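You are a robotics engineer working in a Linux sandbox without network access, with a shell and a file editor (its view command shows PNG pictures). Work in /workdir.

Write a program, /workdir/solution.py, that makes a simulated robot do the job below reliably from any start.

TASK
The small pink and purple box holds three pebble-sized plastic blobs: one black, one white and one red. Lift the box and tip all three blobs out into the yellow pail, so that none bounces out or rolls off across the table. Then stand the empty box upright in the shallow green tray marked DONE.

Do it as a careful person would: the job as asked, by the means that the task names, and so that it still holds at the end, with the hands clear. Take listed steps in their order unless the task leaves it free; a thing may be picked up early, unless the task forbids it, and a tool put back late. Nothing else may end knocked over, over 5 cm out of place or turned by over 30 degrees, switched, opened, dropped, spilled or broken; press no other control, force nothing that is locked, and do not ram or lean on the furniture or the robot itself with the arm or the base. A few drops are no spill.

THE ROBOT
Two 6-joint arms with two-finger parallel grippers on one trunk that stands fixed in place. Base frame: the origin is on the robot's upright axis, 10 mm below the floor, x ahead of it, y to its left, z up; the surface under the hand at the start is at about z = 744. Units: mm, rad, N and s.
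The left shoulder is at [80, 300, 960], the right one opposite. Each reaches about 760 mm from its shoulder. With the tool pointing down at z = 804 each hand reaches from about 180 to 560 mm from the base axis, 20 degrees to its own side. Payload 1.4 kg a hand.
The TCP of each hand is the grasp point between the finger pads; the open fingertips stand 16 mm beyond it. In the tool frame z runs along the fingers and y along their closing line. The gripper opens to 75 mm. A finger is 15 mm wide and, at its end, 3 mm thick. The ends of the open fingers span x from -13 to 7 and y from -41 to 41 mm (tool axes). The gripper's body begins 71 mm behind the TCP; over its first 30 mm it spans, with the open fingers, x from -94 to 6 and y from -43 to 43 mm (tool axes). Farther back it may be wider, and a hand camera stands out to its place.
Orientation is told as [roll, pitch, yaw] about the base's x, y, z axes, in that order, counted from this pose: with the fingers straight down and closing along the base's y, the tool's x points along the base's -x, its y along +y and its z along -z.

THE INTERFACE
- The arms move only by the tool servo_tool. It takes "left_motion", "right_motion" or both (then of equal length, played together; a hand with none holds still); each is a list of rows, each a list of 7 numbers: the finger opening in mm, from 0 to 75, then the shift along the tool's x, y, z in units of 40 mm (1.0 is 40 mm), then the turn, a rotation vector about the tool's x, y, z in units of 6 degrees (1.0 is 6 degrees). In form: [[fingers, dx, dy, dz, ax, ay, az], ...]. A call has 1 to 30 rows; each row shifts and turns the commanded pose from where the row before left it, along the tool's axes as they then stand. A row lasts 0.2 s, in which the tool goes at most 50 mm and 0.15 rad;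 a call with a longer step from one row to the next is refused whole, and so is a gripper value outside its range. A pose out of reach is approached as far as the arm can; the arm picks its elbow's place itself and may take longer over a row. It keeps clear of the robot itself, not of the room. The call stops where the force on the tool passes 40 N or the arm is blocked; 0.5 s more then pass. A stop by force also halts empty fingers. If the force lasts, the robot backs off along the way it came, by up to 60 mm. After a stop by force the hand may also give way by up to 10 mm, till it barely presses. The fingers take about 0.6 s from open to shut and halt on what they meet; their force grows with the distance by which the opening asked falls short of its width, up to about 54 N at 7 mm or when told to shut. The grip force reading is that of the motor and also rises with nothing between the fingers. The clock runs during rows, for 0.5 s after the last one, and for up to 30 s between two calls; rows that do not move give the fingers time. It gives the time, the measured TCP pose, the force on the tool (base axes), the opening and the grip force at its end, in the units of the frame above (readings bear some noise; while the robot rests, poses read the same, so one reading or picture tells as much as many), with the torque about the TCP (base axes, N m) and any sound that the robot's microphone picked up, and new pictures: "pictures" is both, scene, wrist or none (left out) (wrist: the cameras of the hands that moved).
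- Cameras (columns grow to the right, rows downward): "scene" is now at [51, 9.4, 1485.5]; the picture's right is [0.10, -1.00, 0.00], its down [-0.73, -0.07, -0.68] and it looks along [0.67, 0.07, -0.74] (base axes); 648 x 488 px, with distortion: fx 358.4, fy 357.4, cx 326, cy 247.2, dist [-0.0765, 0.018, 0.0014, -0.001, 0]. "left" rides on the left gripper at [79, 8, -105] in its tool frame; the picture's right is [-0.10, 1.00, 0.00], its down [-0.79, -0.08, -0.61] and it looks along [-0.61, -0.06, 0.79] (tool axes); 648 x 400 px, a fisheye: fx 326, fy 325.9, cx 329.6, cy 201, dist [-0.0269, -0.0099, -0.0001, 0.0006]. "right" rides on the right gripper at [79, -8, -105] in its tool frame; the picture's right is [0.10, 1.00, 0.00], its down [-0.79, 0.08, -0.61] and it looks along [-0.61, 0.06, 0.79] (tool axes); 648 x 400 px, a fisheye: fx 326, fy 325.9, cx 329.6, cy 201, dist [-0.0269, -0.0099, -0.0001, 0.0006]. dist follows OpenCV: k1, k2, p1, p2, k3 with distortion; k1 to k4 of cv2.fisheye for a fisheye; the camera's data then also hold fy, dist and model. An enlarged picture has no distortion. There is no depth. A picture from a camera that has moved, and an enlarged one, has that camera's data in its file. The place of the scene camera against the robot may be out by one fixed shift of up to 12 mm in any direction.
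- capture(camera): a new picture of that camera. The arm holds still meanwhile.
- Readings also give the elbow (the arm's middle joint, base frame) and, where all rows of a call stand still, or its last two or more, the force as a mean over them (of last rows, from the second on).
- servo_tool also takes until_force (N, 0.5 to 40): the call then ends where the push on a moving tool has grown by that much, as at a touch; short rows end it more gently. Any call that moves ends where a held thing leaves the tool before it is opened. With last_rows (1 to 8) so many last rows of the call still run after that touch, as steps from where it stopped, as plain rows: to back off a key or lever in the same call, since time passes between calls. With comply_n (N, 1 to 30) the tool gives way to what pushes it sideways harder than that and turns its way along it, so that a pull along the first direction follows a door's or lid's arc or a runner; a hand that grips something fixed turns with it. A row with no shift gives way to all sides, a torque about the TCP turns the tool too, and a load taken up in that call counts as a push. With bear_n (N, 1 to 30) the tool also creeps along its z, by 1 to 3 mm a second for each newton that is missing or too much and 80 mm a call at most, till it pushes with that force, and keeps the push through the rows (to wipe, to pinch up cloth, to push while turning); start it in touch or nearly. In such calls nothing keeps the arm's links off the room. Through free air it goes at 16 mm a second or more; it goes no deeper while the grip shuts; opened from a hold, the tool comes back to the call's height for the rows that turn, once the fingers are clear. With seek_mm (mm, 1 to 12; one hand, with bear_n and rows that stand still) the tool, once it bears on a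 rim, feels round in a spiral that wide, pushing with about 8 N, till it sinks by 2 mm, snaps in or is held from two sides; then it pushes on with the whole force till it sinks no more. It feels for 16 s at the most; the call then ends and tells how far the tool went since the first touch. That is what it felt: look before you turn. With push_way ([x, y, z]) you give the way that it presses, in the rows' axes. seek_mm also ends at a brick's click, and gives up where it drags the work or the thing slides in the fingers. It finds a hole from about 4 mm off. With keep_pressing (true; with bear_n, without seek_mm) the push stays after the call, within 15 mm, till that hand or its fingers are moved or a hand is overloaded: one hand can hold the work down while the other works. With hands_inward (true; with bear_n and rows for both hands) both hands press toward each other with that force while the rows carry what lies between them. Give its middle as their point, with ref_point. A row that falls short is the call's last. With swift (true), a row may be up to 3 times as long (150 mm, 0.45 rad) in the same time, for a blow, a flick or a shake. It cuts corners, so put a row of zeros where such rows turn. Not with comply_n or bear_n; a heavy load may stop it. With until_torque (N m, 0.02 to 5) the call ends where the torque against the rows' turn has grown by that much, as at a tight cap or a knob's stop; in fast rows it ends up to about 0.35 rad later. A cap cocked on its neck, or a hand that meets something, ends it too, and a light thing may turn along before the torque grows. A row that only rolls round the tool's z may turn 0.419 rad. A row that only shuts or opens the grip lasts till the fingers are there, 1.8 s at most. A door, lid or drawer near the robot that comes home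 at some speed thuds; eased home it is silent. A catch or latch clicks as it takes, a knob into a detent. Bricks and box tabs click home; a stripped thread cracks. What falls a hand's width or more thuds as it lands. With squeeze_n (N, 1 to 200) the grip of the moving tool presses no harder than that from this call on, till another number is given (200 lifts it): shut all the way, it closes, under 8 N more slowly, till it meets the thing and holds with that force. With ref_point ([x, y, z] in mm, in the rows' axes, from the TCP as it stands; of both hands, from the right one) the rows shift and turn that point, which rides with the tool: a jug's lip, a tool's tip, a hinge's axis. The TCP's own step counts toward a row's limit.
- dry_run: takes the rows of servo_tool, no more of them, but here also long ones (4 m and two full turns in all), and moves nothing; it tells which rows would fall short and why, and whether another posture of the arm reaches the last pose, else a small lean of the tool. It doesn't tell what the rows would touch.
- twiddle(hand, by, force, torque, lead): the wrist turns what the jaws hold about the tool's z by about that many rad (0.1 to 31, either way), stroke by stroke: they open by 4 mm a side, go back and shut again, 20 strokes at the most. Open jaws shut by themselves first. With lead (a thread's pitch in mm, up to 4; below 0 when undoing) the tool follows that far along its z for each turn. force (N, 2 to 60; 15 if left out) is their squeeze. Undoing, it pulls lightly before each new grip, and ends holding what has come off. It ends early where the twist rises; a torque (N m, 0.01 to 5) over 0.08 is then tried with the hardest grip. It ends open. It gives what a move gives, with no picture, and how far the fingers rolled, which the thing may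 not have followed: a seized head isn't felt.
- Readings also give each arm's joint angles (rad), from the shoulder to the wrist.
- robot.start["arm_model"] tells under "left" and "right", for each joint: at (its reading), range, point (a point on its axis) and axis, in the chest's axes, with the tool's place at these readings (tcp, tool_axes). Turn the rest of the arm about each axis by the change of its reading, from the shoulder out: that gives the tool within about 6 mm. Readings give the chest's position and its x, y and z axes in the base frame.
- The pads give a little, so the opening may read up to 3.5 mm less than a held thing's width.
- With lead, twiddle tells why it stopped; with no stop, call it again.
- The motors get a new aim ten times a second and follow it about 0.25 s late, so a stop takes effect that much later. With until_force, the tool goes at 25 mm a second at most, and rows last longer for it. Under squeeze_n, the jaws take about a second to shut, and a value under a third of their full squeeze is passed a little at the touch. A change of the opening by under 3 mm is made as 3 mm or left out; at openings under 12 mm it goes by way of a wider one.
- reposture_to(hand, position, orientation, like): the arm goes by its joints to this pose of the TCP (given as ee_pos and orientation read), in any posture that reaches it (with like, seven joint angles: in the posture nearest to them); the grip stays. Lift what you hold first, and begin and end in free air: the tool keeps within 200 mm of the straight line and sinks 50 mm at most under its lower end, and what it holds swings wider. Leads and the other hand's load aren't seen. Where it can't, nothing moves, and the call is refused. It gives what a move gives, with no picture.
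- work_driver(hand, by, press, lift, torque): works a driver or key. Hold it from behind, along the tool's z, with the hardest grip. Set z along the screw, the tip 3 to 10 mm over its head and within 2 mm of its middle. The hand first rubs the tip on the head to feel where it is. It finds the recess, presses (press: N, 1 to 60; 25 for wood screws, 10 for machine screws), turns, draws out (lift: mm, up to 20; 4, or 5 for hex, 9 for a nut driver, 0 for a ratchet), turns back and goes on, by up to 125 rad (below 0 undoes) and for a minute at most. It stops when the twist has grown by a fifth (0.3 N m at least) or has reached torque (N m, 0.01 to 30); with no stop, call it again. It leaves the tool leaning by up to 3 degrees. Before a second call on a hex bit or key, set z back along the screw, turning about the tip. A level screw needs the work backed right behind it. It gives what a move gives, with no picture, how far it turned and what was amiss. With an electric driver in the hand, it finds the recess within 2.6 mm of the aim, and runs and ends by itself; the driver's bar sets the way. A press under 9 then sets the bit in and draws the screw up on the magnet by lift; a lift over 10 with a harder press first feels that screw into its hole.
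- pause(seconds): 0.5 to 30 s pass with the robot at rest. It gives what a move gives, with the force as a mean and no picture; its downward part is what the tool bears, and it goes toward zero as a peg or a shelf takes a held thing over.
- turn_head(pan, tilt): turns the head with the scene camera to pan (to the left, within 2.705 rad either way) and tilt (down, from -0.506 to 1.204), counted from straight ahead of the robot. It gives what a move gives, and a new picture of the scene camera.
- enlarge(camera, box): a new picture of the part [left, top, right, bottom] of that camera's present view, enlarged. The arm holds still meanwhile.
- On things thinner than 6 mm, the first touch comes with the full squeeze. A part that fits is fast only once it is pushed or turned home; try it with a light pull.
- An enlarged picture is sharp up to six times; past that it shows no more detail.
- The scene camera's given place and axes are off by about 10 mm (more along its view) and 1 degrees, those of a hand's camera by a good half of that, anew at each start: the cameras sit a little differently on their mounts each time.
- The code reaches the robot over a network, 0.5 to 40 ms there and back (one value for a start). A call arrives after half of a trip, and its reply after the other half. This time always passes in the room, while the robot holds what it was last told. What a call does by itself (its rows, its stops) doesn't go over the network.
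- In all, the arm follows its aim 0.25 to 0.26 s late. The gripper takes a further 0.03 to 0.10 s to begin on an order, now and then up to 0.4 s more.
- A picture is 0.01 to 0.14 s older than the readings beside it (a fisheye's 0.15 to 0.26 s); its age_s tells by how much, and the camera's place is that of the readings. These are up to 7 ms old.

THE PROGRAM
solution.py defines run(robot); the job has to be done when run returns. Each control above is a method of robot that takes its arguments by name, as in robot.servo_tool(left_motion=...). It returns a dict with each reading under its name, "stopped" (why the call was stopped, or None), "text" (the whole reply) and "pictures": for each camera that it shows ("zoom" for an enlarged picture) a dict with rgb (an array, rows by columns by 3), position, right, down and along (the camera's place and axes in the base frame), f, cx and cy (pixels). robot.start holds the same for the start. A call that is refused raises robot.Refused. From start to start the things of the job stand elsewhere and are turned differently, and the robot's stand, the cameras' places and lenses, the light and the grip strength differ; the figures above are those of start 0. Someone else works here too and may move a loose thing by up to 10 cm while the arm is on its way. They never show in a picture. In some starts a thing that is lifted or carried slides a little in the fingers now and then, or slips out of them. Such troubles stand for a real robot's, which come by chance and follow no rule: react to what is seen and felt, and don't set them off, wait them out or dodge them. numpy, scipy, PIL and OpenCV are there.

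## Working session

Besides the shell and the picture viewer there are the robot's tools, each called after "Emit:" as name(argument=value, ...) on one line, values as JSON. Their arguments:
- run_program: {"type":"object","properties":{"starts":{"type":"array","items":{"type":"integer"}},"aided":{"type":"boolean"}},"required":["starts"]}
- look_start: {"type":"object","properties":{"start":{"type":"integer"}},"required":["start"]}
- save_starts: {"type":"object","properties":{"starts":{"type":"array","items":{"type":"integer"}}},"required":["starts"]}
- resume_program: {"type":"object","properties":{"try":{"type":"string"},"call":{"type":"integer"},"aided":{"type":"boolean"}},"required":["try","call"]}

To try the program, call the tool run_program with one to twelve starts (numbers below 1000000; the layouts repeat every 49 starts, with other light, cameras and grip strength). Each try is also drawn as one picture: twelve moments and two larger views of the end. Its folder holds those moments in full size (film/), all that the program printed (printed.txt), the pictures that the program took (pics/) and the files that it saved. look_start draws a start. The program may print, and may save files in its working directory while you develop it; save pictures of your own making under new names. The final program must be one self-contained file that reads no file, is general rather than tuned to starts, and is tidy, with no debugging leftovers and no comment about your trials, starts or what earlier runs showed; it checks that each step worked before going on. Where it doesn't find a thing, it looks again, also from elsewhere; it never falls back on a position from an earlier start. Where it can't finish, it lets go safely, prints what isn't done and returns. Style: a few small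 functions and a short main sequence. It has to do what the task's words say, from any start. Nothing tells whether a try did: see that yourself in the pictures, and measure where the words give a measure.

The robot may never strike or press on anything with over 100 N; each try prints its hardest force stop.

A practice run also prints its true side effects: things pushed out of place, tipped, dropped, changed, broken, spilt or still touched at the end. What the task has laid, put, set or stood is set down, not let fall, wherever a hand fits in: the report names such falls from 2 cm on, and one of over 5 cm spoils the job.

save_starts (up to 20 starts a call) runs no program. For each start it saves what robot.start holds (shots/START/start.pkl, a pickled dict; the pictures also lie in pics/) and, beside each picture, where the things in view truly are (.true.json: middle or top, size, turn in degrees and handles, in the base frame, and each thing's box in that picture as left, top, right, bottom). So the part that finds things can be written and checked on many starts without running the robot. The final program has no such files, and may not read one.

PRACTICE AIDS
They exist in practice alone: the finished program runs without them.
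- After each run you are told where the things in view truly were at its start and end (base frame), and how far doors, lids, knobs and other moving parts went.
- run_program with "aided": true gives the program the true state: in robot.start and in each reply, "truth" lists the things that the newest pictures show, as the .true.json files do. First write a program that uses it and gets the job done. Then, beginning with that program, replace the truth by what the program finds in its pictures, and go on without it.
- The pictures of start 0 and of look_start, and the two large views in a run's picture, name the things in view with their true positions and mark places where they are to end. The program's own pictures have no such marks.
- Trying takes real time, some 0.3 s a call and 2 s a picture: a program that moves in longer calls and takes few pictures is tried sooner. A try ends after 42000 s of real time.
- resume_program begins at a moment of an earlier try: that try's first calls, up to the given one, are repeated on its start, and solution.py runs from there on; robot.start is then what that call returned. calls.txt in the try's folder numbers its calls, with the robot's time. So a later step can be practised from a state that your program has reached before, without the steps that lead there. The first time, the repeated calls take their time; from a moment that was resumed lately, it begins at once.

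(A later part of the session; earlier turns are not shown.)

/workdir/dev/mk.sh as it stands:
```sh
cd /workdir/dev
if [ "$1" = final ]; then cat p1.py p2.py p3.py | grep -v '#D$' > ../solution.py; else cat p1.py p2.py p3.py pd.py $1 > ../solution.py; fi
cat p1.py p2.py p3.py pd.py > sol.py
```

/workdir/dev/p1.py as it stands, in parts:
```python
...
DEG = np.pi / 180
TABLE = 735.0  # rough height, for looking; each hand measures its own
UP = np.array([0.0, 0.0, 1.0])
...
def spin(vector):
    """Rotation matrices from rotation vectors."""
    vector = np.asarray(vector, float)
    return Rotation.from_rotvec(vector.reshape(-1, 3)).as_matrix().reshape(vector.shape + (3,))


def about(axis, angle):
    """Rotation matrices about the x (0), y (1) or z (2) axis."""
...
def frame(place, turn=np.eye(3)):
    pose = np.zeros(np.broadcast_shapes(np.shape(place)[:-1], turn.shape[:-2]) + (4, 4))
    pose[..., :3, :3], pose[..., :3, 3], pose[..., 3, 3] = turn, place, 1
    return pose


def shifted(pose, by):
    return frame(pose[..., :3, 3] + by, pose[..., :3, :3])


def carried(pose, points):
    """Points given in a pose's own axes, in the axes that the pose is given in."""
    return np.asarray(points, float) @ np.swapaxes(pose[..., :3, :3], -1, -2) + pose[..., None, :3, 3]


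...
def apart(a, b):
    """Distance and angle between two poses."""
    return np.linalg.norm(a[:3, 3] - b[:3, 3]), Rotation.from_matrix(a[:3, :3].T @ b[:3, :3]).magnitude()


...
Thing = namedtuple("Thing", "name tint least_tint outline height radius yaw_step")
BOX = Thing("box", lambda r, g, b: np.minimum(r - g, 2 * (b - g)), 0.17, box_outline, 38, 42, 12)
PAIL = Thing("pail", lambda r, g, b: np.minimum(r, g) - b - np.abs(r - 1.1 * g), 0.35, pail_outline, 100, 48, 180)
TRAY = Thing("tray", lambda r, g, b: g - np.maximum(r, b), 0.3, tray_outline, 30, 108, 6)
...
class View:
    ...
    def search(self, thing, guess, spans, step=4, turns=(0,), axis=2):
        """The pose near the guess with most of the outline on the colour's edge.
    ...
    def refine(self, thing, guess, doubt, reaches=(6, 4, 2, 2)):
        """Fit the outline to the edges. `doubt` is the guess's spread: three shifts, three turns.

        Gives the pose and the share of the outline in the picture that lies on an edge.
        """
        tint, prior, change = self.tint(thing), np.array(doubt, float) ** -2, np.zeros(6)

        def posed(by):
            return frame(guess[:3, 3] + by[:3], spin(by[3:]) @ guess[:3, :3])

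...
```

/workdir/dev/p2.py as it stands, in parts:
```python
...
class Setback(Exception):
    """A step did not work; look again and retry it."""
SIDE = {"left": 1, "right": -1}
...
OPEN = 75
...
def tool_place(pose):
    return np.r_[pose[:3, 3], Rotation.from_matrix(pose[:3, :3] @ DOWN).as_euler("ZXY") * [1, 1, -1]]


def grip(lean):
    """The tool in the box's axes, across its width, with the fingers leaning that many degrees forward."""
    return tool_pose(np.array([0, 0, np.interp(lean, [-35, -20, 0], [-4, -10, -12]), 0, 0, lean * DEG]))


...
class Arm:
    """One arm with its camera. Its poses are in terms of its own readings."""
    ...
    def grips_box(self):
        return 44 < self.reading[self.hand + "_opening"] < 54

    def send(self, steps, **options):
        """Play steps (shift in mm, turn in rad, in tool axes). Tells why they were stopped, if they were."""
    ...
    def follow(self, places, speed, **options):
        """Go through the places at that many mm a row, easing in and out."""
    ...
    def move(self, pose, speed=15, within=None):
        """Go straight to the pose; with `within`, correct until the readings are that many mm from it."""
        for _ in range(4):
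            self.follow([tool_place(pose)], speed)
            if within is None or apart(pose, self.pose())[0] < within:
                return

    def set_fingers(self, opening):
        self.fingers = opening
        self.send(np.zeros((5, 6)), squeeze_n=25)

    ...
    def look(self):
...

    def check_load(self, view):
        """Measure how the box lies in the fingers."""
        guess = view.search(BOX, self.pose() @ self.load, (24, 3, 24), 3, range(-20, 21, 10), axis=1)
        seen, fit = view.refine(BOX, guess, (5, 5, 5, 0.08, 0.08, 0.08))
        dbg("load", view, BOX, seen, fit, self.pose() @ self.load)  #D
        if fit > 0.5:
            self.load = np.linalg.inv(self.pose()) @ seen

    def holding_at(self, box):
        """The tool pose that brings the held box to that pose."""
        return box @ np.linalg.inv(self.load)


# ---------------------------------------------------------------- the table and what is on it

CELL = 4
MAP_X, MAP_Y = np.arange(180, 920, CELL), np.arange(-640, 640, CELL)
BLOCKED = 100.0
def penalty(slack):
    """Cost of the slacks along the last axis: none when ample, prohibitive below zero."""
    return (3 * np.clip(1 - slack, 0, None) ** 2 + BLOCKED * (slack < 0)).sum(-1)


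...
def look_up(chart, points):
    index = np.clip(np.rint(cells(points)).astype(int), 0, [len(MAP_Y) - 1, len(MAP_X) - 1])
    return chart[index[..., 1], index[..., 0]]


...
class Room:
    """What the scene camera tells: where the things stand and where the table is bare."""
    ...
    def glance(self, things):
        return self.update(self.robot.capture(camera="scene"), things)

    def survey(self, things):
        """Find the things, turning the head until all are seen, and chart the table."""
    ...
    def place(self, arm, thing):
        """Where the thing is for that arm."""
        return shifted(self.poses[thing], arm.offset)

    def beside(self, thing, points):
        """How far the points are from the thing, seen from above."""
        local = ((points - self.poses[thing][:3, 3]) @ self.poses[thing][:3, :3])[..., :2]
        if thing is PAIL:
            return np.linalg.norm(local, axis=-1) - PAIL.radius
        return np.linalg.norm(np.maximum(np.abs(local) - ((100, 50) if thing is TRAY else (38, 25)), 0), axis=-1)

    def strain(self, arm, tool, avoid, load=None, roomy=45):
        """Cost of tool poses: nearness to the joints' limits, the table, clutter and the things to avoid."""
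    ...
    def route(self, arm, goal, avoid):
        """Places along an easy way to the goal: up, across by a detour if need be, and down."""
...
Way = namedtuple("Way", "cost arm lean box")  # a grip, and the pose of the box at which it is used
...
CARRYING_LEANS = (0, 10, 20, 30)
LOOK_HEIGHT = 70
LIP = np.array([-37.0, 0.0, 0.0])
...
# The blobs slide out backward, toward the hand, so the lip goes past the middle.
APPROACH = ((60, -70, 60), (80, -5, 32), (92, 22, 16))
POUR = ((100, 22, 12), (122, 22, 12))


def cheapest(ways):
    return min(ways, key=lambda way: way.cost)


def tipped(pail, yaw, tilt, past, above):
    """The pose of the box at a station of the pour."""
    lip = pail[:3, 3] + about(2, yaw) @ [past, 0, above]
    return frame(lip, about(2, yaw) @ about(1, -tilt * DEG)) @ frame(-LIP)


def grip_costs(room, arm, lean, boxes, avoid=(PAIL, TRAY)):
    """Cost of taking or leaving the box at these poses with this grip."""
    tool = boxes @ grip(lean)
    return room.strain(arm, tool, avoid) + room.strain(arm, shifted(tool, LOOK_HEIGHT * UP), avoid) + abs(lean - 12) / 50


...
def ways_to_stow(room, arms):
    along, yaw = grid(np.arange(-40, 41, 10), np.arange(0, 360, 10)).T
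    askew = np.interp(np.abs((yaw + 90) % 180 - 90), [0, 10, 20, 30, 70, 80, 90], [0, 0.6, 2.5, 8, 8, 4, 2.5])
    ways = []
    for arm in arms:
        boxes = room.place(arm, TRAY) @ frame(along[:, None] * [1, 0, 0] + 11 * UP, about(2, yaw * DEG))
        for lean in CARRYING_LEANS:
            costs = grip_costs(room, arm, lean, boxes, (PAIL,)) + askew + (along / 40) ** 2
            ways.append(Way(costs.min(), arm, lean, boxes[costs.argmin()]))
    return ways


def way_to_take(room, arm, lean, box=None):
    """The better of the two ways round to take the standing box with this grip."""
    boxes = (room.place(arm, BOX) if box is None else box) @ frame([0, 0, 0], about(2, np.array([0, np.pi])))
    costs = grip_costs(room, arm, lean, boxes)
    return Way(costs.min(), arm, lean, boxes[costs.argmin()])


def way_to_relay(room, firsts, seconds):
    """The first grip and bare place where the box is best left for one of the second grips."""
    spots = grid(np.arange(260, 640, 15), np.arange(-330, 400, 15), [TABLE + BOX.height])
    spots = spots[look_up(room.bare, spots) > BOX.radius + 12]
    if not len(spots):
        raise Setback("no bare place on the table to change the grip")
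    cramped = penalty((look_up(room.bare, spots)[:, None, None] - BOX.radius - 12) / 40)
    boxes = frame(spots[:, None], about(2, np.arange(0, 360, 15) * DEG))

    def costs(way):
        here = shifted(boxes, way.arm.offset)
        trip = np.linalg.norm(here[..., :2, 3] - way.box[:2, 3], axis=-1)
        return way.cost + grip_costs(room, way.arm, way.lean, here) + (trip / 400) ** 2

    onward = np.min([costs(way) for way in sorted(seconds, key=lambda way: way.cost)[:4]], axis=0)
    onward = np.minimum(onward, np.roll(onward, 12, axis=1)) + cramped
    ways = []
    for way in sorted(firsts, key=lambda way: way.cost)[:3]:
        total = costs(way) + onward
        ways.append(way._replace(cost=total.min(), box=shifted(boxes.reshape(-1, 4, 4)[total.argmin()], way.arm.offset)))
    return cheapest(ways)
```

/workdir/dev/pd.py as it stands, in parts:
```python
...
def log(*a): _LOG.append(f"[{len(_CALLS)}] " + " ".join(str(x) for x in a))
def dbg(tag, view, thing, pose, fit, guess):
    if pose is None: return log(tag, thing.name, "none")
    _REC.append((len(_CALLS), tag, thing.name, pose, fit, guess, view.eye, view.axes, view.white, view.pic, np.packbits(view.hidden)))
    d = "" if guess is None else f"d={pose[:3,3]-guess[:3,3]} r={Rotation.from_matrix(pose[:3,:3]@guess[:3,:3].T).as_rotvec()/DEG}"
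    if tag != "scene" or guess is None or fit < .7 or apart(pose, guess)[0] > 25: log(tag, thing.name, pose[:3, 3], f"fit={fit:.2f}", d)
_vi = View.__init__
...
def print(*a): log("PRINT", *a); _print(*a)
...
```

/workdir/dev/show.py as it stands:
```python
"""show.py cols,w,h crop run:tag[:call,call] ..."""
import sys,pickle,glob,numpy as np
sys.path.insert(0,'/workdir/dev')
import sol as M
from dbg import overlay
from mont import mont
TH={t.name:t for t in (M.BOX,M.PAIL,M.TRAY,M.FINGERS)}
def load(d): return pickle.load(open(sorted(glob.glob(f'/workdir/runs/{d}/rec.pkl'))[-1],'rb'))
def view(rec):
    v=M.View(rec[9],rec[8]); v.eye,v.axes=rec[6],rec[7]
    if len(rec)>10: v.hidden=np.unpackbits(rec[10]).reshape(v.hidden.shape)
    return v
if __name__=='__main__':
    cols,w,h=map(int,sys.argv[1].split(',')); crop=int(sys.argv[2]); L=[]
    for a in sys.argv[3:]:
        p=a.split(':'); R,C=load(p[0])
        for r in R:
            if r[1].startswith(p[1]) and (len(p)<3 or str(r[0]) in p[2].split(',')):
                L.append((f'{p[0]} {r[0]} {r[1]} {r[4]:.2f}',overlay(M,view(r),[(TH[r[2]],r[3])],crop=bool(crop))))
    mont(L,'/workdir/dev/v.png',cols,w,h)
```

```bash
cd /workdir && python3 - <<'E'
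s=open('dev/p1.py').read()
s=s.replace('''            return frame(guess[:3, 3] + by[:3], spin(by[3:]) @ guess[:3, :3])''','''            return guess @ frame(by[:3], spin(by[3:]))''')
s=s.replace("`doubt` is the guess's spread: three shifts, three turns.","`doubt` is the guess's spread along and about its axes.")
s=s.replace('''PAIL = Thing(''','''HELD_BOX = BOX._replace(tint=lambda r, g, b: r - 1.1 * g)  # its rim catches the pail's yellow light
PAIL = Thing(''')
open('dev/p1.py','w').write(s)
s=open('dev/p2.py').read()
a=s.index("    def check_load("); b=s.index("    def holding_at(")
s=s[:a]+'''    def check_load(self, view):
        """Measure how the box lies in the fingers, if it no longer lies as it did."""
        box = self.pose() @ self.load
        _, old_fit = view.refine(HELD_BOX, box, (0.3, 0.3, 0.3, 0.005, 0.005, 0.005), (2, 2))
        dbg("load0", view, HELD_BOX, _, old_fit, box)  #D
        if old_fit < 0.8:
            guess = view.search(HELD_BOX, box, (24, 3, 24), 3, range(-20, 21, 10), axis=1)
            seen, fit = view.refine(HELD_BOX, guess, (5, 1.5, 5, 0.02, 0.1, 0.02))
            dbg("load1", view, HELD_BOX, seen, fit, box)  #D
            if fit > max(0.5, old_fit + 0.15):
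                self.load = np.linalg.inv(self.pose()) @ seen

    def holds_well(self):
        slid, turned = apart(np.linalg.inv(self.load), grip(self.lean))
        return slid < 9 and turned < 8 * DEG

'''+s[b:]
s=s.replace('''    spots = spots[look_up(room.bare, spots) > BOX.radius + 12]
    if not len(spots):
        raise Setback("no bare place on the table to change the grip")
    cramped = penalty((look_up(room.bare, spots)[:, None, None] - BOX.radius - 12) / 40)
''','''    space = np.min([look_up(room.bare, spots), room.beside(PAIL, spots), room.beside(TRAY, spots)], 0) - BOX.radius - 12
    if space.max() <= 0:
        raise Setback("no bare place on the table to change the grip")
    spots, cramped = spots[space > 0], penalty(space[space > 0, None, None] / 40)
''')
open('dev/p2.py','w').write(s)
E
cat > dev/p3.py <<'E'


# ---------------------------------------------------------------- the steps of the job

def park(arm):
    """Lift the hand clear and draw it back to its own side, out of the scene camera's way."""
    if arm.load is None and arm.fingers != OPEN:
        arm.set_fingers(OPEN)
    here, lean = tool_place(arm.aim), 6 if arm.load is None else max(arm.lean, -10)
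    rest = np.array([250, 400 * SIDE[arm.hand], 940, 0.45 * SIDE[arm.hand], 0, lean * DEG])
    if np.linalg.norm(here[:3] - rest[:3]) > 30:
        lifted = here + [0, 0, max(TABLE + 170 - here[2], 30), 0, 0, 0]
        arm.follow([lifted, rest], 40 if arm.load is None else 25)


def spot(view, thing, guess, span):
    """The thing's exact pose in a hand's picture, at most `span` mm from the guess."""
    turns = (0,) if thing is PAIL else (-thing.yaw_step, 0, thing.yaw_step)
    near = view.search(thing, guess, (span, span, min(span, 20)), max(2, span // 9), turns)
    pose, fit = view.refine(thing, near, (10, 10, 10, 0.05, 0.05, 0.2 * (thing is not PAIL) + 0.001), (8, 5, 3, 2, 2))
    dbg(thing.name, view, thing, pose, fit, guess)  #D
    if fit < 0.5:
        raise Setback(f"the {thing.name} is not where it was")
    return pose


def take(room, way):
    """Come over the standing box, aim with the hand's camera, grip it and lift it a little."""
    arm, hold = way.arm, grip(way.lean)
    arm.follow(room.route(arm, shifted(way.box @ hold, LOOK_HEIGHT * UP), (BOX, PAIL, TRAY)), 35)
    box = spot(arm.look(), BOX, way.box, 45)
    for _ in range(3):
        arm.move(box @ shifted(hold, 38 * UP), within=3)
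        box, before = spot(arm.look(), BOX, box, 18), box
        if apart(box, before)[0] < 6:
            break
    arm.offset += (box - way.box)[:3, 3] * [0.7, 0.7, 1]
    arm.move(box @ hold, speed=8, within=2.5)
    arm.set_fingers(0)
    if not arm.grips_box():
        raise Setback("the fingers missed the box")
    arm.load, arm.lean = np.linalg.inv(hold), way.lean
    arm.move(shifted(arm.pose(), 25 * UP), speed=8, within=8)
    arm.look()


def lower_and_release(room, arm, box):
    """Lower the box until it stands, open the fingers and lift them off it."""
    tool = arm.holding_at(box)
    arm.move(shifted(tool, 12 * UP), speed=5)
    arm.send(np.zeros((14, 6)), bear_n=3, push_way=(-UP @ tool[:3, :3]).tolist())
    arm.aim = arm.pose()
    log("touch", (arm.pose() - tool)[:3, 3], arm.reading[arm.hand + "_force"], arm.reading["text"][:200])  #D
    room.poses[BOX] = shifted(box, -arm.offset)
    box, arm.load = arm.pose() @ arm.load, None
    arm.set_fingers(64)
    arm.move(shifted(arm.pose(), LOOK_HEIGHT * UP), speed=12)
    arm.set_fingers(OPEN)
    return box


def set_down(room, way):
    arm = way.arm
    arm.follow(room.route(arm, shifted(arm.holding_at(way.box), 25 * UP), (PAIL, TRAY)), 25)
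    arm.look()
    lower_and_release(room, arm, way.box)


def fetch(room, arms, ways_for):
    """Get the box into one of the grips that `ways_for` offers, changing the grip on the table if need be."""
    for _ in range(8):
        holder = next((arm for arm in arms if arm.load is not None), None)
        room.glance((PAIL, TRAY) if holder else (BOX, PAIL, TRAY))
        ways = [way for way in ways_for(room, arms) if way.cost < BLOCKED]
        log("ways", [(w.arm.hand[0], w.lean, round(float(w.cost), 1)) for w in ways])  #D
        if not ways:
            raise Setback("neither arm reaches there")
        if holder:
            for way in ways:
                if way.arm is holder and way.lean == holder.lean and holder.holds_well():
                    return way
            set_down(room, way_to_relay(room, [Way(0, holder, holder.lean, holder.pose())], ways))
            continue
        direct = [way_to_take(room, way.arm, way.lean) for way in ways]
        direct = cheapest(first._replace(cost=first.cost + way.cost) for first, way in zip(direct, ways))
        relay = way_to_relay(room, [way_to_take(room, arm, lean) for arm in arms for lean in CARRYING_LEANS], ways)
        way = direct if direct.cost < relay.cost + 6 else way_to_take(room, relay.arm, relay.lean)
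        log("take", way.arm.hand, way.lean, round(way.cost, 1), "direct", round(direct.cost, 1), "relay", round(relay.cost, 1))  #D
        if way.cost > BLOCKED:
            raise Setback("neither hand can get at the box")
        for arm in arms:
            if arm is not way.arm:
                park(arm)
        take(room, way)
    raise Setback("could not get a fitting grip on the box")


def empty_box(room, arms):
    way = fetch(room, arms, ways_to_pour)
    arm, pail = way.arm, room.place(way.arm, PAIL)
    yaw = np.arctan2(way.box[1, 0], way.box[0, 0])
    arm.follow(room.route(arm, arm.holding_at(way.box), (PAIL, TRAY)), 20)
    pail = spot(arm.look(), PAIL, pail, 45)
    for station in APPROACH[1:]:
        arm.move(arm.holding_at(tipped(pail, yaw, *station)), speed=10, within=4)
        pail = spot(arm.look(), PAIL, frame(pail[:3, 3]), 18)
    for station in POUR:
        arm.move(arm.holding_at(tipped(pail, yaw, *station)), speed=5)
        log("lip", station, (carried(arm.pose() @ arm.load, [LIP])[0] - pail[:3, 3]) @ about(2, yaw))  #D
    arm.follow([tool_place(arm.holding_at(tipped(pail, yaw, *station))) for station in RETREAT], 12)
    view = arm.look()
    dbg("empty", view, BOX, arm.pose() @ arm.load, 1, None)  #D


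def stow_box(room, arms):
    way = fetch(room, arms, ways_to_stow)
    arm, tray = way.arm, room.place(way.arm, TRAY)
    seat = np.linalg.inv(tray) @ way.box
    arm.follow(room.route(arm, arm.holding_at(way.box @ TRAY_LOOKOUT), (PAIL, TRAY)), 25)
    tray = spot(arm.look(), TRAY, tray, 45)
    arm.move(arm.holding_at(tray @ shifted(seat, 42 * UP)), speed=10, within=4)
    tray = spot(arm.look(), TRAY, tray, 6)
    box = lower_and_release(room, arm, tray @ seat)
    view = arm.look()
    log("final", (np.linalg.inv(tray) @ spot(view, BOX, box, 18))[:3, 2:].T)  #D
    park(arm)


def take_stock(room, arms):
    """Draw the hands back and survey the table afresh."""
    for arm in arms:
        park(arm)
    room.survey((BOX, PAIL, TRAY) if all(arm.load is None for arm in arms) else (PAIL, TRAY))


def persevere(step, room, arms):
    """Try the step until it works, a few times at the most."""
    for attempt in range(5):
        try:
            if attempt or not room.poses:
                take_stock(room, arms)
            step(room, arms)
            return True
        except (Setback, room.robot.Refused) as setback:
            print("Setback:", setback)
    return False


def run(robot):
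    room, arms = Room(robot), [Arm(robot, hand) for hand in SIDE]
    if not persevere(empty_box, room, arms):
        print("Not done: the blobs are not all in the pail, and the box is not in the tray.")
    elif not persevere(stow_box, room, arms):
        print("Not done: the box is not standing in the tray.")
E
python3 - <<'E'
s=open('/workdir/dev/p2.py').read()
s=s.replace('''APPROACH = ((60, -70, 60), (80, -5, 32), (92, 22, 16))
POUR = ((100, 22, 12), (122, 22, 12))
''','''APPROACH = ((60, -55, 65), (80, 0, 32), (92, 22, 16))
POUR = ((99, 22, 12), (106, 22, 11), (113, 22, 10), (123, 22, 12))
RETREAT = ((105, 22, 25), (85, 10, 40), APPROACH[0])
TRAY_LOOKOUT = frame([-65, 0, 60])  # from the box's seat: from here the hand's camera sees the tray's near end
''')
s=s.replace('''            costs = grip_costs(room, arm, lean, boxes, (PAIL,)) + askew + (along / 40) ** 2
''','''            costs = grip_costs(room, arm, lean, boxes, (PAIL,)) + askew + (along / 40) ** 2
            costs += room.strain(arm, boxes @ TRAY_LOOKOUT @ grip(lean), (PAIL,))
''')
open('/workdir/dev/p2.py','w').write(s)
s=open('/workdir/dev/pd.py').read()
s=s.replace('''    if tag != "scene" or''','''    if tag == "load0" and fit >= .8: return
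    if tag != "scene" or''')
open('/workdir/dev/pd.py','w').write(s)
s=open('/workdir/dev/show.py').read()
s=s.replace("[(TH[r[2]],r[3])]","[(M.HELD_BOX if r[1].startswith('load') else TH[r[2]],r[3])]")
open('/workdir/dev/show.py','w').write(s)
E
sh dev/mk.sh
```

```text
(no output)
```

Emit:
run_program(starts=[2,3,4,5], aided=true)

```text
start 2: the program ran to its end; ended at 177 s after 89 calls; force stops 0; side effects: none; picture: runs/010_start2/film.png
truly, at the start (base frame, mm): small printed box middle [498.0, 275.0, 762.0], turned -6.0 degrees; small pail middle [601.0, 143.0, 794.0], turned -124.0 degrees; purge blob middle [498.0, 274.0, 754.0], turned -96.0 degrees; purge blob middle [521.0, 272.0, 754.0], turned -96.0 degrees; purge blob middle [477.0, 276.0, 754.0], turned -96.0 degrees; print tray middle [372.0, -241.0, 758.0], turned -86.0 degrees; open printer console cover middle [531.0, 411.0, 830.0], turned to -0.0 degrees (shut 0.0, open 150.0); open printer start button middle [549.0, 381.0, 815.0], slid to -0.0 (shut 0.0, open 3.0); open printer stop button middle [549.0, 381.0, 788.0], slid to -0.0 (shut 0.0, open 3.0); open printer file dial middle [543.0, 426.0, 801.0], turned to 0.0 degrees (shut 0.0, open 120.0); green flexi lizard first link middle [579.0, -324.0, 749.0], turned to 0.0 degrees (shut 0.0, open 28.0); green flexi lizard second link middle [582.0, -303.0, 749.0], turned to -0.0 degrees (shut 0.0, open 28.0); flexi lizard middle [577.0, -353.0, 752.0], turned -96.0 degrees; green flexi lizard third link middle [584.0, -282.0, 748.0], turned to -0.0 degrees (shut 0.0, open 28.0); green flexi lizard fourth link middle [586.0, -262.0, 748.0], turned to 0.0 degrees (shut 0.0, open 28.0); green flexi lizard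 fifth link middle [588.0, -241.0, 747.0], turned to -0.0 degrees (shut 0.0, open 28.0)
truly, at the end (base frame, mm): small printed box middle [373.0, -244.0, 766.0], turned -85.0 degrees; small pail middle [601.0, 143.0, 794.0], turned -124.0 degrees; print tray middle [372.0, -241.0, 758.0], turned -86.0 degrees; open printer console cover middle [531.0, 411.0, 830.0], turned to -0.0 degrees (shut 0.0, open 150.0); open printer start button middle [549.0, 381.0, 815.0], slid to -0.0 (shut 0.0, open 3.0); open printer file dial middle [543.0, 426.0, 801.0], turned to 0.0 degrees (shut 0.0, open 120.0); open printer stop button middle [549.0, 381.0, 788.0], slid to -0.0 (shut 0.0, open 3.0); flexi lizard middle [577.0, -353.0, 752.0], turned -96.0 degrees; green flexi lizard first link middle [579.0, -324.0, 749.0], turned to 0.0 degrees (shut 0.0, open 28.0); green flexi lizard second link middle [582.0, -303.0, 749.0], turned to -0.0 degrees (shut 0.0, open 28.0); print tray middle [582.0, -507.0, 758.0], turned -96.0 degrees; green flexi lizard third link middle [584.0, -282.0, 748.0], turned to -0.0 degrees (shut 0.0, open 28.0); green flexi lizard fourth link middle [586.0, -262.0, 748.0], turned to 0.0 degrees (shut 0.0, open 28.0); green flexi lizard fifth link middle [588.0, -241.0, 747.0], turned to -0.0 degrees (shut 0.0, open 28.0); small pail wire handle middle [579.0, 158.0, 800.0], turned to -0.0 degrees (shut 0.0, open 138.0); doll shoe middle [658.0, 342.0, 779.0], turned -96.0 degrees
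truly, parts that move: open printer console cover turns from 0 (shut) to 150 (open) degrees: -0 at the start, -0 to -0 on the way, -0 at the end; open printer start button slides from 0 (shut) to 3 (open) mm: -0 at the start, -0 to -0 on the way, -0 at the end; open printer stop button slides from 0 (shut) to 3 (open) mm: -0 at the start, -0 to -0 on the way, -0 at the end; open printer file dial turns from 0 (shut) to 120 (open) degrees: 0 at the start, 0 to 0 on the way, 0 at the end; green flexi lizard first link turns from 0 (shut) to 28 (open) degrees: 0 at the start, 0 to 0 on the way, 0 at the end; green flexi lizard second link turns from 0 (shut) to 28 (open) degrees: -0 at the start, -0 to -0 on the way, -0 at the end; green flexi lizard third link turns from 0 (shut) to 28 (open) degrees: -0 at the start, -0 to -0 on the way, -0 at the end; green flexi lizard fourth link turns from 0 (shut) to 28 (open) degrees: 0 at the start, 0 to 0 on the way, 0 at the end
Setback: the box is not where it was

start 3: the program ran to its end; ended at 170 s after 86 calls; force stops 0; side effects: none; picture: runs/010_start3/film.png
truly, at the start (base frame, mm): small printed box middle [515.0, 317.0, 757.0], turned 0.0 degrees; small pail middle [624.0, 125.0, 788.0], turned -15.0 degrees; purge blob middle [515.0, 317.0, 749.0], turned -90.0 degrees; purge blob middle [538.0, 317.0, 749.0], turned -90.0 degrees; print tray middle [552.0, -96.0, 753.0], turned 51.0 degrees; open printer console cover middle [533.0, 456.0, 824.0], turned to -0.0 degrees (shut 0.0, open 150.0); flexi lizard middle [655.0, -299.0, 746.0], turned -90.0 degrees; green flexi lizard first link middle [655.0, -271.0, 743.0], turned to 0.0 degrees (shut 0.0, open 28.0); green flexi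 lizard second link middle [655.0, -250.0, 743.0], turned to -0.0 degrees (shut 0.0, open 28.0); green flexi lizard third link middle [655.0, -229.0, 742.0], turned to -0.0 degrees (shut 0.0, open 28.0); green flexi lizard fourth link middle [655.0, -208.0, 742.0], turned to 0.0 degrees (shut 0.0, open 28.0); green flexi lizard fifth link middle [655.0, -187.0, 741.0], turned to -0.0 degrees (shut 0.0, open 28.0); open printer stop button middle [554.0, 428.0, 783.0], slid to -0.0 (shut 0.0, open 3.0); build plate middle [600.0, 670.0, 837.0], turned -86.0 degrees; open printer bed middle [607.0, 671.0, 822.0], slid to -0.0 (shut 0.0, open 160.0); print tray middle [675.0, -452.0, 753.0], turned -90.0 degrees
truly, at the end (base frame, mm): small printed box middle [558.0, -94.0, 761.0], turned 51.0 degrees; small pail middle [624.0, 125.0, 788.0], turned -16.0 degrees; print tray middle [552.0, -96.0, 753.0], turned 51.0 degrees; open printer console cover middle [533.0, 456.0, 824.0], turned to -0.0 degrees (shut 0.0, open 150.0); doll shoe middle [667.0, 400.0, 774.0], turned -90.0 degrees
truly, parts that move: open printer console cover turns from 0 (shut) to 150 (open) degrees: -0 at the start, -0 to -0 on the way, -0 at the end; green flexi lizard first link turns from 0 (shut) to 28 (open) degrees: 0 at the start, 0 to 0 on the way, 0 at the end; green flexi lizard second link turns from 0 (shut) to 28 (open) degrees: -0 at the start, -0 to -0 on the way, -0 at the end; green flexi lizard third link turns from 0 (shut) to 28 (open) degrees: -0 at the start, -0 to -0 on the way, -0 at the end; green flexi lizard fourth link turns from 0 (shut) to 28 (open) degrees: 0 at the start, 0 to 0 on the way, 0 at the end; green flexi lizard fifth link turns from 0 (shut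) to 28 (open) degrees: -0 at the start, -0 to -0 on the way, -0 at the end; open printer stop button slides from 0 (shut) to 3 (open) mm: -0 at the start, -0 to -0 on the way, -0 at the end; open printer bed slides from 0 (shut) to 160 (open) mm: -0 at the start, -0 to -0 on the way, -0 at the end

start 4: the program ran to its end; ended at 171 s after 86 calls; force stops 0; side effects: none; picture: runs/010_start4/film.png
truly, at the start (base frame, mm): small printed box middle [498.0, 320.0, 754.0], turned -1.0 degrees; small pail middle [715.0, 216.0, 785.0], turned 157.0 degrees; purge blob middle [498.0, 319.0, 746.0], turned -91.0 degrees; purge blob middle [521.0, 319.0, 746.0], turned -91.0 degrees; purge blob middle [477.0, 319.0, 746.0], turned -91.0 degrees; print tray middle [506.0, -154.0, 750.0], turned 69.0 degrees; flexi lizard middle [632.0, -299.0, 743.0], turned -91.0 degrees; green flexi lizard first link middle [632.0, -270.0, 740.0], turned to 0.0 degrees (shut 0.0, open 28.0); open printer console cover middle [519.0, 458.0, 821.0], turned to -0.0 degrees (shut 0.0, open 150.0); green flexi lizard second link middle [633.0, -249.0, 740.0], turned to -0.0 degrees (shut 0.0, open 28.0); green flexi lizard third link middle [633.0, -228.0, 739.0], turned to -0.0 degrees (shut 0.0, open 28.0); green flexi lizard fourth link middle [633.0, -207.0, 739.0], turned to 0.0 degrees (shut 0.0, open 28.0); green flexi lizard fifth link middle [633.0, -186.0, 738.0], turned to -0.0 degrees (shut 0.0, open 28.0); open printer start button middle [540.0, 430.0, 807.0], slid to -0.0 (shut 0.0, open 3.0); open printer stop button middle [540.0, 430.0, 780.0], slid to -0.0 (shut 0.0, open 3.0); print tray middle [651.0, -452.0, 750.0], turned -91.0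 degrees
truly, at the end (base frame, mm): small printed box middle [505.0, -153.0, 758.0], turned 68.0 degrees; small pail middle [715.0, 216.0, 785.0], turned 157.0 degrees; print tray middle [505.0, -154.0, 750.0], turned 69.0 degrees; open printer console cover middle [519.0, 458.0, 821.0], turned to -0.0 degrees (shut 0.0, open 150.0); open printer start button middle [540.0, 430.0, 807.0], slid to -0.0 (shut 0.0, open 3.0); open printer file dial middle [530.0, 474.0, 793.0], turned to 0.0 degrees (shut 0.0, open 120.0); open printer stop button middle [540.0, 430.0, 780.0], slid to -0.0 (shut 0.0, open 3.0); doll shoe middle [652.0, 401.0, 771.0], turned -91.0 degrees; flexi lizard middle [632.0, -299.0, 743.0], turned -91.0 degrees; open printer print head middle [677.0, 528.0, 965.0], slid to 148.0 (shut 0.0, open 150.0); print tray middle [651.0, -452.0, 750.0], turned -91.0 degrees; build plate middle [588.0, 671.0, 834.0], turned -87.0 degrees
truly, parts that move: green flexi lizard first link turns from 0 (shut) to 28 (open) degrees: 0 at the start, 0 to 0 on the way, 0 at the end; open printer console cover turns from 0 (shut) to 150 (open) degrees: -0 at the start, -0 to -0 on the way, -0 at the end; green flexi lizard second link turns from 0 (shut) to 28 (open) degrees: -0 at the start, -0 to -0 on the way, -0 at the end; green flexi lizard third link turns from 0 (shut) to 28 (open) degrees: -0 at the start, -0 to -0 on the way, -0 at the end; green flexi lizard fourth link turns from 0 (shut) to 28 (open) degrees: 0 at the start, 0 to 0 on the way, 0 at the end; green flexi lizard fifth link turns from 0 (shut) to 28 (open) degrees: -0 at the start, -0 to -0 on the way, -0 at the end; open printer start button slides from 0 (shut) to 3 (open) mm: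 -0 at the start, -0 to -0 on the way, -0 at the end; open printer stop button slides from 0 (shut) to 3 (open) mm: -0 at the start, -0 to -0 on the way, -0 at the end
Setback: no clear way for the left arm

start 5: the program ran to its end; ended at 163 s after 83 calls; force stops 0; side effects: none; picture: runs/010_start5/film.png
truly, at the start (base frame, mm): small printed box middle [458.0, 255.0, 750.0], turned 0.0 degrees; small pail middle [590.0, 6.0, 782.0], turned 23.0 degrees; purge blob middle [458.0, 254.0, 742.0], turned -90.0 degrees; purge blob middle [481.0, 254.0, 742.0], turned -90.0 degrees; purge blob middle [437.0, 255.0, 742.0], turned -90.0 degrees; print tray middle [507.0, -136.0, 746.0], turned 14.0 degrees; open printer console cover middle [477.0, 393.0, 818.0], turned to -0.0 degrees (shut 0.0, open 150.0); open printer start button middle [498.0, 366.0, 803.0], slid to -0.0 (shut 0.0, open 3.0); open printer stop button middle [498.0, 366.0, 776.0], slid to -0.0 (shut 0.0, open 3.0); green flexi lizard second link middle [595.0, -313.0, 737.0], turned to -0.0 degrees (shut 0.0, open 28.0); green flexi lizard third link middle [595.0, -292.0, 736.0], turned to -0.0 degrees (shut 0.0, open 28.0); doll shoe middle [611.0, 337.0, 767.0], turned -90.0 degrees; green flexi lizard first link middle [594.0, -334.0, 737.0], turned to 0.0 degrees (shut 0.0, open 28.0); green flexi lizard fourth link middle [595.0, -271.0, 736.0], turned to 0.0 degrees (shut 0.0, open 28.0); green flexi lizard fifth link middle [595.0, -250.0, 735.0], turned to -0.0 degrees (shut 0.0, open 28.0); flexi lizard middle [594.0, -363.0, 740.0], turned -90.0 degrees
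truly, at the end (base frame, mm): small printed box middle [498.0, -139.0, 754.0], turned -167.0 degrees; small pail middle [590.0, 6.0, 782.0], turned 23.0 degrees; print tray middle [507.0, -136.0, 746.0], turned 14.0 degrees; open printer console cover middle [477.0, 393.0, 818.0], turned to -0.0 degrees (shut 0.0, open 150.0); build plate middle [546.0, 607.0, 830.0], turned -86.0 degrees; open printer bed middle [553.0, 608.0, 816.0], slid to -0.0 (shut 0.0, open 160.0); open printer print head middle [635.0, 465.0, 962.0], slid to 148.0 (shut 0.0, open 150.0); flexi lizard middle [594.0, -363.0, 740.0], turned -90.0 degrees; green flexi lizard first link middle [594.0, -334.0, 737.0], turned to 0.0 degrees (shut 0.0, open 28.0); doll shoe middle [611.0, 337.0, 767.0], turned -90.0 degrees; green flexi lizard second link middle [595.0, -313.0, 737.0], turned to -0.0 degrees (shut 0.0, open 28.0); green flexi lizard third link middle [595.0, -292.0, 736.0], turned to -0.0 degrees (shut 0.0, open 28.0); green flexi lizard fourth link middle [595.0, -271.0, 736.0], turned to 0.0 degrees (shut 0.0, open 28.0); green flexi lizard fifth link middle [595.0, -250.0, 735.0], turned to -0.0 degrees (shut 0.0, open 28.0); print tray middle [613.0, -516.0, 746.0], turned -90.0 degrees; printed tray middle [640.0, 340.0, 762.0], turned -84.0 degrees
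truly, parts that move: open printer console cover turns from 0 (shut) to 150 (open) degrees: -0 at the start, -0 to -0 on the way, -0 at the end; open printer start button slides from 0 (shut) to 3 (open) mm: -0 at the start, -0 to -0 on the way, -0 at the end; open printer stop button slides from 0 (shut) to 3 (open) mm: -0 at the start, -0 to -0 on the way, -0 at the end; green flexi lizard second link turns from 0 (shut) to 28 (open) degrees: -0 at the start, -0 to -0 on the way, -0 at the end; green flexi lizard third link turns from 0 (shut) to 28 (open) degrees: -0 at the start, -0 to -0 on the way, -0 at the end; green flexi lizard first link turns from 0 (shut) to 28 (open) degrees: 0 at the start, 0 to 0 on the way, 0 at the end; green flexi lizard fourth link turns from 0 (shut) to 28 (open) degrees: 0 at the start, 0 to 0 on the way, 0 at the end; green flexi lizard fifth link turns from 0 (shut) to 28 (open) degrees: -0 at the start, -0 to -0 on the way, -0 at the end
```

```bash
cd /workdir && for s in 2 3 4 5; do echo == $s; grep -v "mount\|route\|ways\|scene\|box box.*fit=\(1.00\|0.9\)\|empty" runs/010_start$s/log.txt | cut -c1-130 | grep "^\["; done
```

```text
== 2
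[4] take left 20 0.4 direct 356.7 relay 1.7
[14] load0 box [500.6 272.3 804.7] fit=0.31 d=[-0.1  0.3 -0.3] r=[ 0.1  0.1 -0. ]
[14] load1 box [505.7 270.7 801.1] fit=0.95 d=[ 5.  -1.3 -3.9] r=[-0.5 -2.3  0. ]
[17] load0 box [452.  150.7 820. ] fit=0.55 d=[-0.2 -0.1  0.3] r=[-0.  0. -0.]
[17] load1 box [452.6 158.5 825.4] fit=0.92 d=[0.4 7.6 5.7] r=[ 2.4 -0.1  0.4]
[19] touch [ 8.8 -2.5 -0.8] [-0.6, 0.7, 5.6] time_s: 34.4
[23] take left -30 0.8 direct 0.8 relay 1.0
[39] load0 box [560.9 151.5 941.5] fit=0.75 d=[-0.4 -0.  -0.5] r=[ 0.   0.1 -0. ]
[39] load1 box [560.6 151.6 941.4] fit=0.84 d=[-0.7  0.  -0.7] r=[ 0.1  0.8 -0.4]
[39] pail pail [609.7 134.9 859. ] fit=0.87 d=[12.2 -8.9 12.4] r=[-1.2 -4.4 -0. ]
[41] load0 box [615.9 133.3 927.8] fit=0.34 d=[-0.  -0.1 -0. ] r=[-0.1  0.  -0. ]
[41] load1 box [617.6 132.3 925.4] fit=0.88 d=[ 1.7 -1.2 -2.4] r=[ 1.5  3.4 -0.4]
[41] pail pail [606.4 137.8 859.3] fit=1.00 d=[-3.3  3.   0.3] r=[-0.9 -4.2 -0. ]
[43] load0 box [626.4 131.8 907.9] fit=0.79 d=[-0.  -0.1 -0.4] r=[-0.1  0.1 -0. ]
[43] load1 box [626.3 131.9 907.7] fit=0.75 d=[-0.1 -0.  -0.6] r=[-0.7 -0.5  0. ]
[43] pail pail [603.7 137.5 861.7] fit=0.78 d=[-2.7 -0.3  2.4] r=[-0.5 -5.9 -0. ]
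[44] lip (99, 22, 12) [22.2  1.3 10.6]
[45] lip (106, 22, 11) [24.5  0.3 20.5]
[46] lip (113, 22, 10) [23.8 -0.1 18.6]
[47] HEARD thud, thud
[47] lip (123, 22, 12) [24.   0.7 14.2]
[49] load0 box [566.1 149.3 958.5] fit=0.41 d=[-0.   0.2  0. ] r=[-0.  0.  0.]
[49] load1 box [563.8 149.9 957.4] fit=0.96 d=[-2.3  0.7 -1.1] r=[0.7 4.5 0.1]
[54] touch [ 2.8 -4.2  1.8] [-3.1, 1.2, 4.8] time_s: 110.2
[58] take right 10 0.1 direct 0.1 relay 0.4
[64] box box [453.6 -26.1 801.7] fit=0.07 d=[19.2 -6.3 17.9] r=[-0.7 -0.3 16.2]
[64] PRINT Setback: the box is not where it was
[67] take right 10 0.1 direct 0.1 relay 0.7
[77] load0 box [494.8 -89.  802.6] fit=0.66 d=[-0.2 -0.1 -0. ] r=[0.1 0.  0.1]
[77] load1 box [493.9 -91.1 803.7] fit=0.95 d=[-1.1 -2.3  1.1] r=[-0.   0.1 -0. ]
[80] load0 box [ 381.3 -298.7  852.7] fit=0.55 d=[-0.  -0.1 -0.4] r=[-0.1  0.  -0. ]
[80] load1 box [ 381.5 -299.2  851.4] fit=0.88 d=[ 0.2 -0.6 -1.7] r=[ 2.   0.  -0.4]
[80] tray tray [ 375.3 -239.2  773.6] fit=0.92 d=[ 4.6 -2.3 -1.1] r=[ 0.7 -0.8  1.6]
[82] tray tray [ 375.5 -241.2  773.1] fit=0.84 d=[ 0.2 -2.  -0.5] r=[ 0.6  0.1 -0.1]
[84] touch [2.5 1.3 4.5] [-1.2, 0.5, 6.1] time_s: 165.3
[88] final [[-0.  -0.   1. ]
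== 3
[4] take left 10 0.0 direct 353.3 relay 1.3
[16] load0 box [515.4 315.8 798.5] fit=0.42 d=[ 0.  -0.1 -0.1] r=[-0. -0.  0.]
[16] load1 box [516.9 314.8 793.6] fit=0.72 d=[ 1.5 -1.2 -5. ] r=[-0.2 -1.6 -0.9]
[19] load0 box [484.1 192.1 802. ] fit=0.58 d=[-0.   0.5  0.4] r=[ 0.1 -0.   0. ]
[19] load1 box [481.8 190.6 804.7] fit=0.91 d=[-2.3 -1.   3.1] r=[-1.3  0.6  0.3]
[21] touch [ 7.4 -2.2 -1.5] [-1.6, 0.2, 4.3] time_s: 35.8
[25] take left -25 1.2 direct 1.2 relay 1.4
[40] pail pail [627.9 119.  845.7] fit=0.74 d=[7.5 0.7 7.1] r=[-1.2 -1.  -0. ]
[42] pail pail [628.3 119.3 846.8] fit=0.89 d=[0.4 0.3 1.1] r=[-0.9 -2.3  0. ]
[44] pail pail [625.8 119.9 848. ] fit=0.81 d=[-2.6  0.6  1.2] r=[-1.1 -3.6 -0. ]
[45] lip (99, 22, 12) [21.  -0.8  4.3]
[46] lip (106, 22, 11) [24.  -1.2 15.8]
[47] lip (113, 22, 10) [24.3 -0.1 20.2]
[48] HEARD thud
[48] lip (123, 22, 12) [23.3 -0.4 14.1]
[55] touch [ 5.6 -1.5 -0.4] [-3.7, 3.0, 4.5] time_s: 111.4
[59] take right 30 0.7 direct 0.7 relay 1.6
[77] load0 box [ 524.  -134.5  859. ] fit=0.79 d=[-0.5  0.1 -0.2] r=[0.1 0.2 0.1]
[77] load1 box [ 523.6 -133.6  858.5] fit=0.89 d=[-0.9  1.  -0.7] r=[-0.3 -0.   0.2]
[77] tray tray [555.8 -91.8 770.2] fit=0.96 d=[-6.4 -5.  -3.1] r=[ 1.  -0.5  2.4]
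[79] tray tray [555.5 -89.1 769.9] fit=1.00 d=[-0.3  2.7 -0.3] r=[ 1.  -0.7  0.2]
[81] touch [5.4 1.8 1.3] [-0.9, -0.9, 4.1] time_s: 159.3
[85] final [[-0.   0.   1. ]
== 4
[4] take left 10 0.0 direct 351.9 relay 2.5
[14] load0 box [494.9 321.1 787.8] fit=0.28 d=[0.1 0.2 0.1] r=[0. 0. 0.]
[14] load1 box [495.8 320.9 790.4] fit=0.86 d=[1.  0.  2.7] r=[ 0.3 -0.1  0. ]
[17] load0 box [538.7 196.3 805.3] fit=0.79 d=[0.  0.4 0.6] r=[-0.1 -0.   0. ]
[17] load1 box [538.8 196.2 805.7] fit=0.83 d=[0.1 0.4 1. ] r=[-0.1  0.5 -0.1]
[19] touch [ 5.2 -0.9  0.5] [-1.9, -0.3, 4.2] time_s: 34.8
[23] take left -20 2.4 direct 2.4 relay 2.6
[37] load0 box [662.4 211.5 945. ] fit=0.45 d=[-0.1 -0.4 -0. ] r=[-0. -0. -0.]
[37] load1 box [662.5 211.  943.2] fit=0.95 d=[ 0.1 -0.9 -1.8] r=[ 0.5  0.4 -0.4]
[37] pail pail [715.5 218.6 830.1] fit=0.89 d=[15.5 12.1 -3.7] r=[ 0.7  0.6 -0. ]
[40] pail pail [718.3 218.7 830.3] fit=1.00 d=[2.8 0.  0.2] r=[ 0.3  0.7 -0. ]
[42] pail pail [719.1 218.1 830.6] fit=0.69 d=[ 0.8 -0.5  0.3] r=[0.6 0.  0. ]
[43] lip (99, 22, 12) [22.7  0.7 10.7]
[44] HEARD thud
[44] lip (106, 22, 11) [22.2  0.2 10.8]
[45] lip (113, 22, 10) [23.5 -0.1 11.1]
[46] lip (123, 22, 12) [20.7  0.   7.7]
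[49] PRINT Setback: no clear way for the left arm
[54] load0 box [611.1  95.7 835.4] fit=0.72 d=[-0.2  0.7  0.1] r=[ 0.1 -0.  -0. ]
[54] load1 box [610.5  95.9 835.8] fit=0.77 d=[-0.8  0.8  0.5] r=[ 0.5 -0.2  0.3]
[57] touch [73.5 35.3  7.2] [-2.1, 0.2, 5.8] time_s: 115.0
[61] take right 30 0.7 direct 0.7 relay 0.5
[73] load0 box [489.1  85.8 785.8] fit=0.04 d=[ 0. -0.  0.] r=[-0. -0.  0.]
[73] load1 box [491.4  91.4 791.2] fit=0.99 d=[2.3 5.6 5.4] r=[-0.5  0.3 -0.2]
[76] tray tray [ 503.2 -152.5  754.4] fit=1.00 d=[12.1  0.2 -9.3] r=[-0.2  3.3  1.3]
[79] tray tray [ 503.9 -153.7  759. ] fit=0.94 d=[ 0.7 -1.2  4.6] r=[ 0.5 -0.1  0.6]
[81] touch [3.4 1.  1. ] [-0.3, -1.0, 4.8] time_s: 160.4
[85] final [[ 0.  -0.   1. ]
== 5
[4] take left 10 0.0 direct 121.2 relay 1.3
[15] load0 box [456.8 254.5 789.4] fit=0.65 d=[-0.  -0.1  0.3] r=[-0.  -0.2 -0. ]
[15] load1 box [459.2 252.8 787.6] fit=0.75 d=[ 2.4 -1.8 -1.6] r=[-0.7 -2.3 -0.7]
[20] touch [ 2.7 -1.2 -0.4] [-1.3, 1.1, 3.9] time_s: 33.8
[24] take left -25 1.0 direct 1.0 relay 1.1
[37] load0 box [498.1 138.  793. ] fit=0.61 d=[ 0.1  0.4 -0.1] r=[ 0.1 -0.1  0. ]
[37] load1 box [498.9 138.8 794.1] fit=0.87 d=[0.9 1.3 1. ] r=[ 0.1 -0.1  0.2]
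[41] pail pail [591.3  -5.7 842.7] fit=0.86 d=[ 5.6 -9.3 10.7] r=[-1.8 -0.7  0. ]
[43] load0 box [596.7  -8.2 907.3] fit=0.78 d=[-0.1 -0.1 -0.5] r=[ 0.1  0.1 -0. ]
[43] load1 box [596.3  -8.2 907.5] fit=0.78 d=[-0.5 -0.1 -0.3] r=[1.3 1.3 0.1]
[43] pail pail [589.2  -4.6 843.1] fit=0.98 d=[-2.   1.   0.4] r=[-4.  -1.9  0. ]
[45] pail pail [589.   -6.2 844.5] fit=0.87 d=[-0.3 -1.6  1.4] r=[-3.3 -2.7 -0. ]
[46] lip (99, 22, 12) [21.8 -0.5  5.5]
[47] lip (106, 22, 11) [21.5 -0.6 11.2]
[48] HEARD thud, thud
[48] lip (113, 22, 10) [25.9 -0.8 24.9]
[49] lip (123, 22, 12) [23.4 -0.7 15.3]
[56] touch [ 4.4 -5.7  3.9] [-7.1, 3.5, 5.6] time_s: 110.5
[60] take right 20 0.4 direct 0.4 relay 0.7
[74] load0 box [ 432.5 -154.5  842.5] fit=0.22 d=[-0.1  0.3  0.1] r=[ 0.   0.  -0.1]
[74] load1 box [ 432.5 -152.8  839.9] fit=0.82 d=[-0.   2.  -2.6] r=[ 0.3 -0.3  0.5]
[74] tray tray [ 505.  -138.7  755.3] fit=0.80 d=[ 2.1  2.3 -4.4] r=[ 1.6  1.1 -1.8]
[76] tray tray [ 505.  -138.6  757.1] fit=0.81 d=[0.  0.1 1.8] r=[-0.1  0.7 -0.4]
[78] touch [ 4.9  1.6 -1.9] [-0.9, 0.7, 6.3] time_s: 152.5
[82] final [[ 0.   0.   1. ]
```

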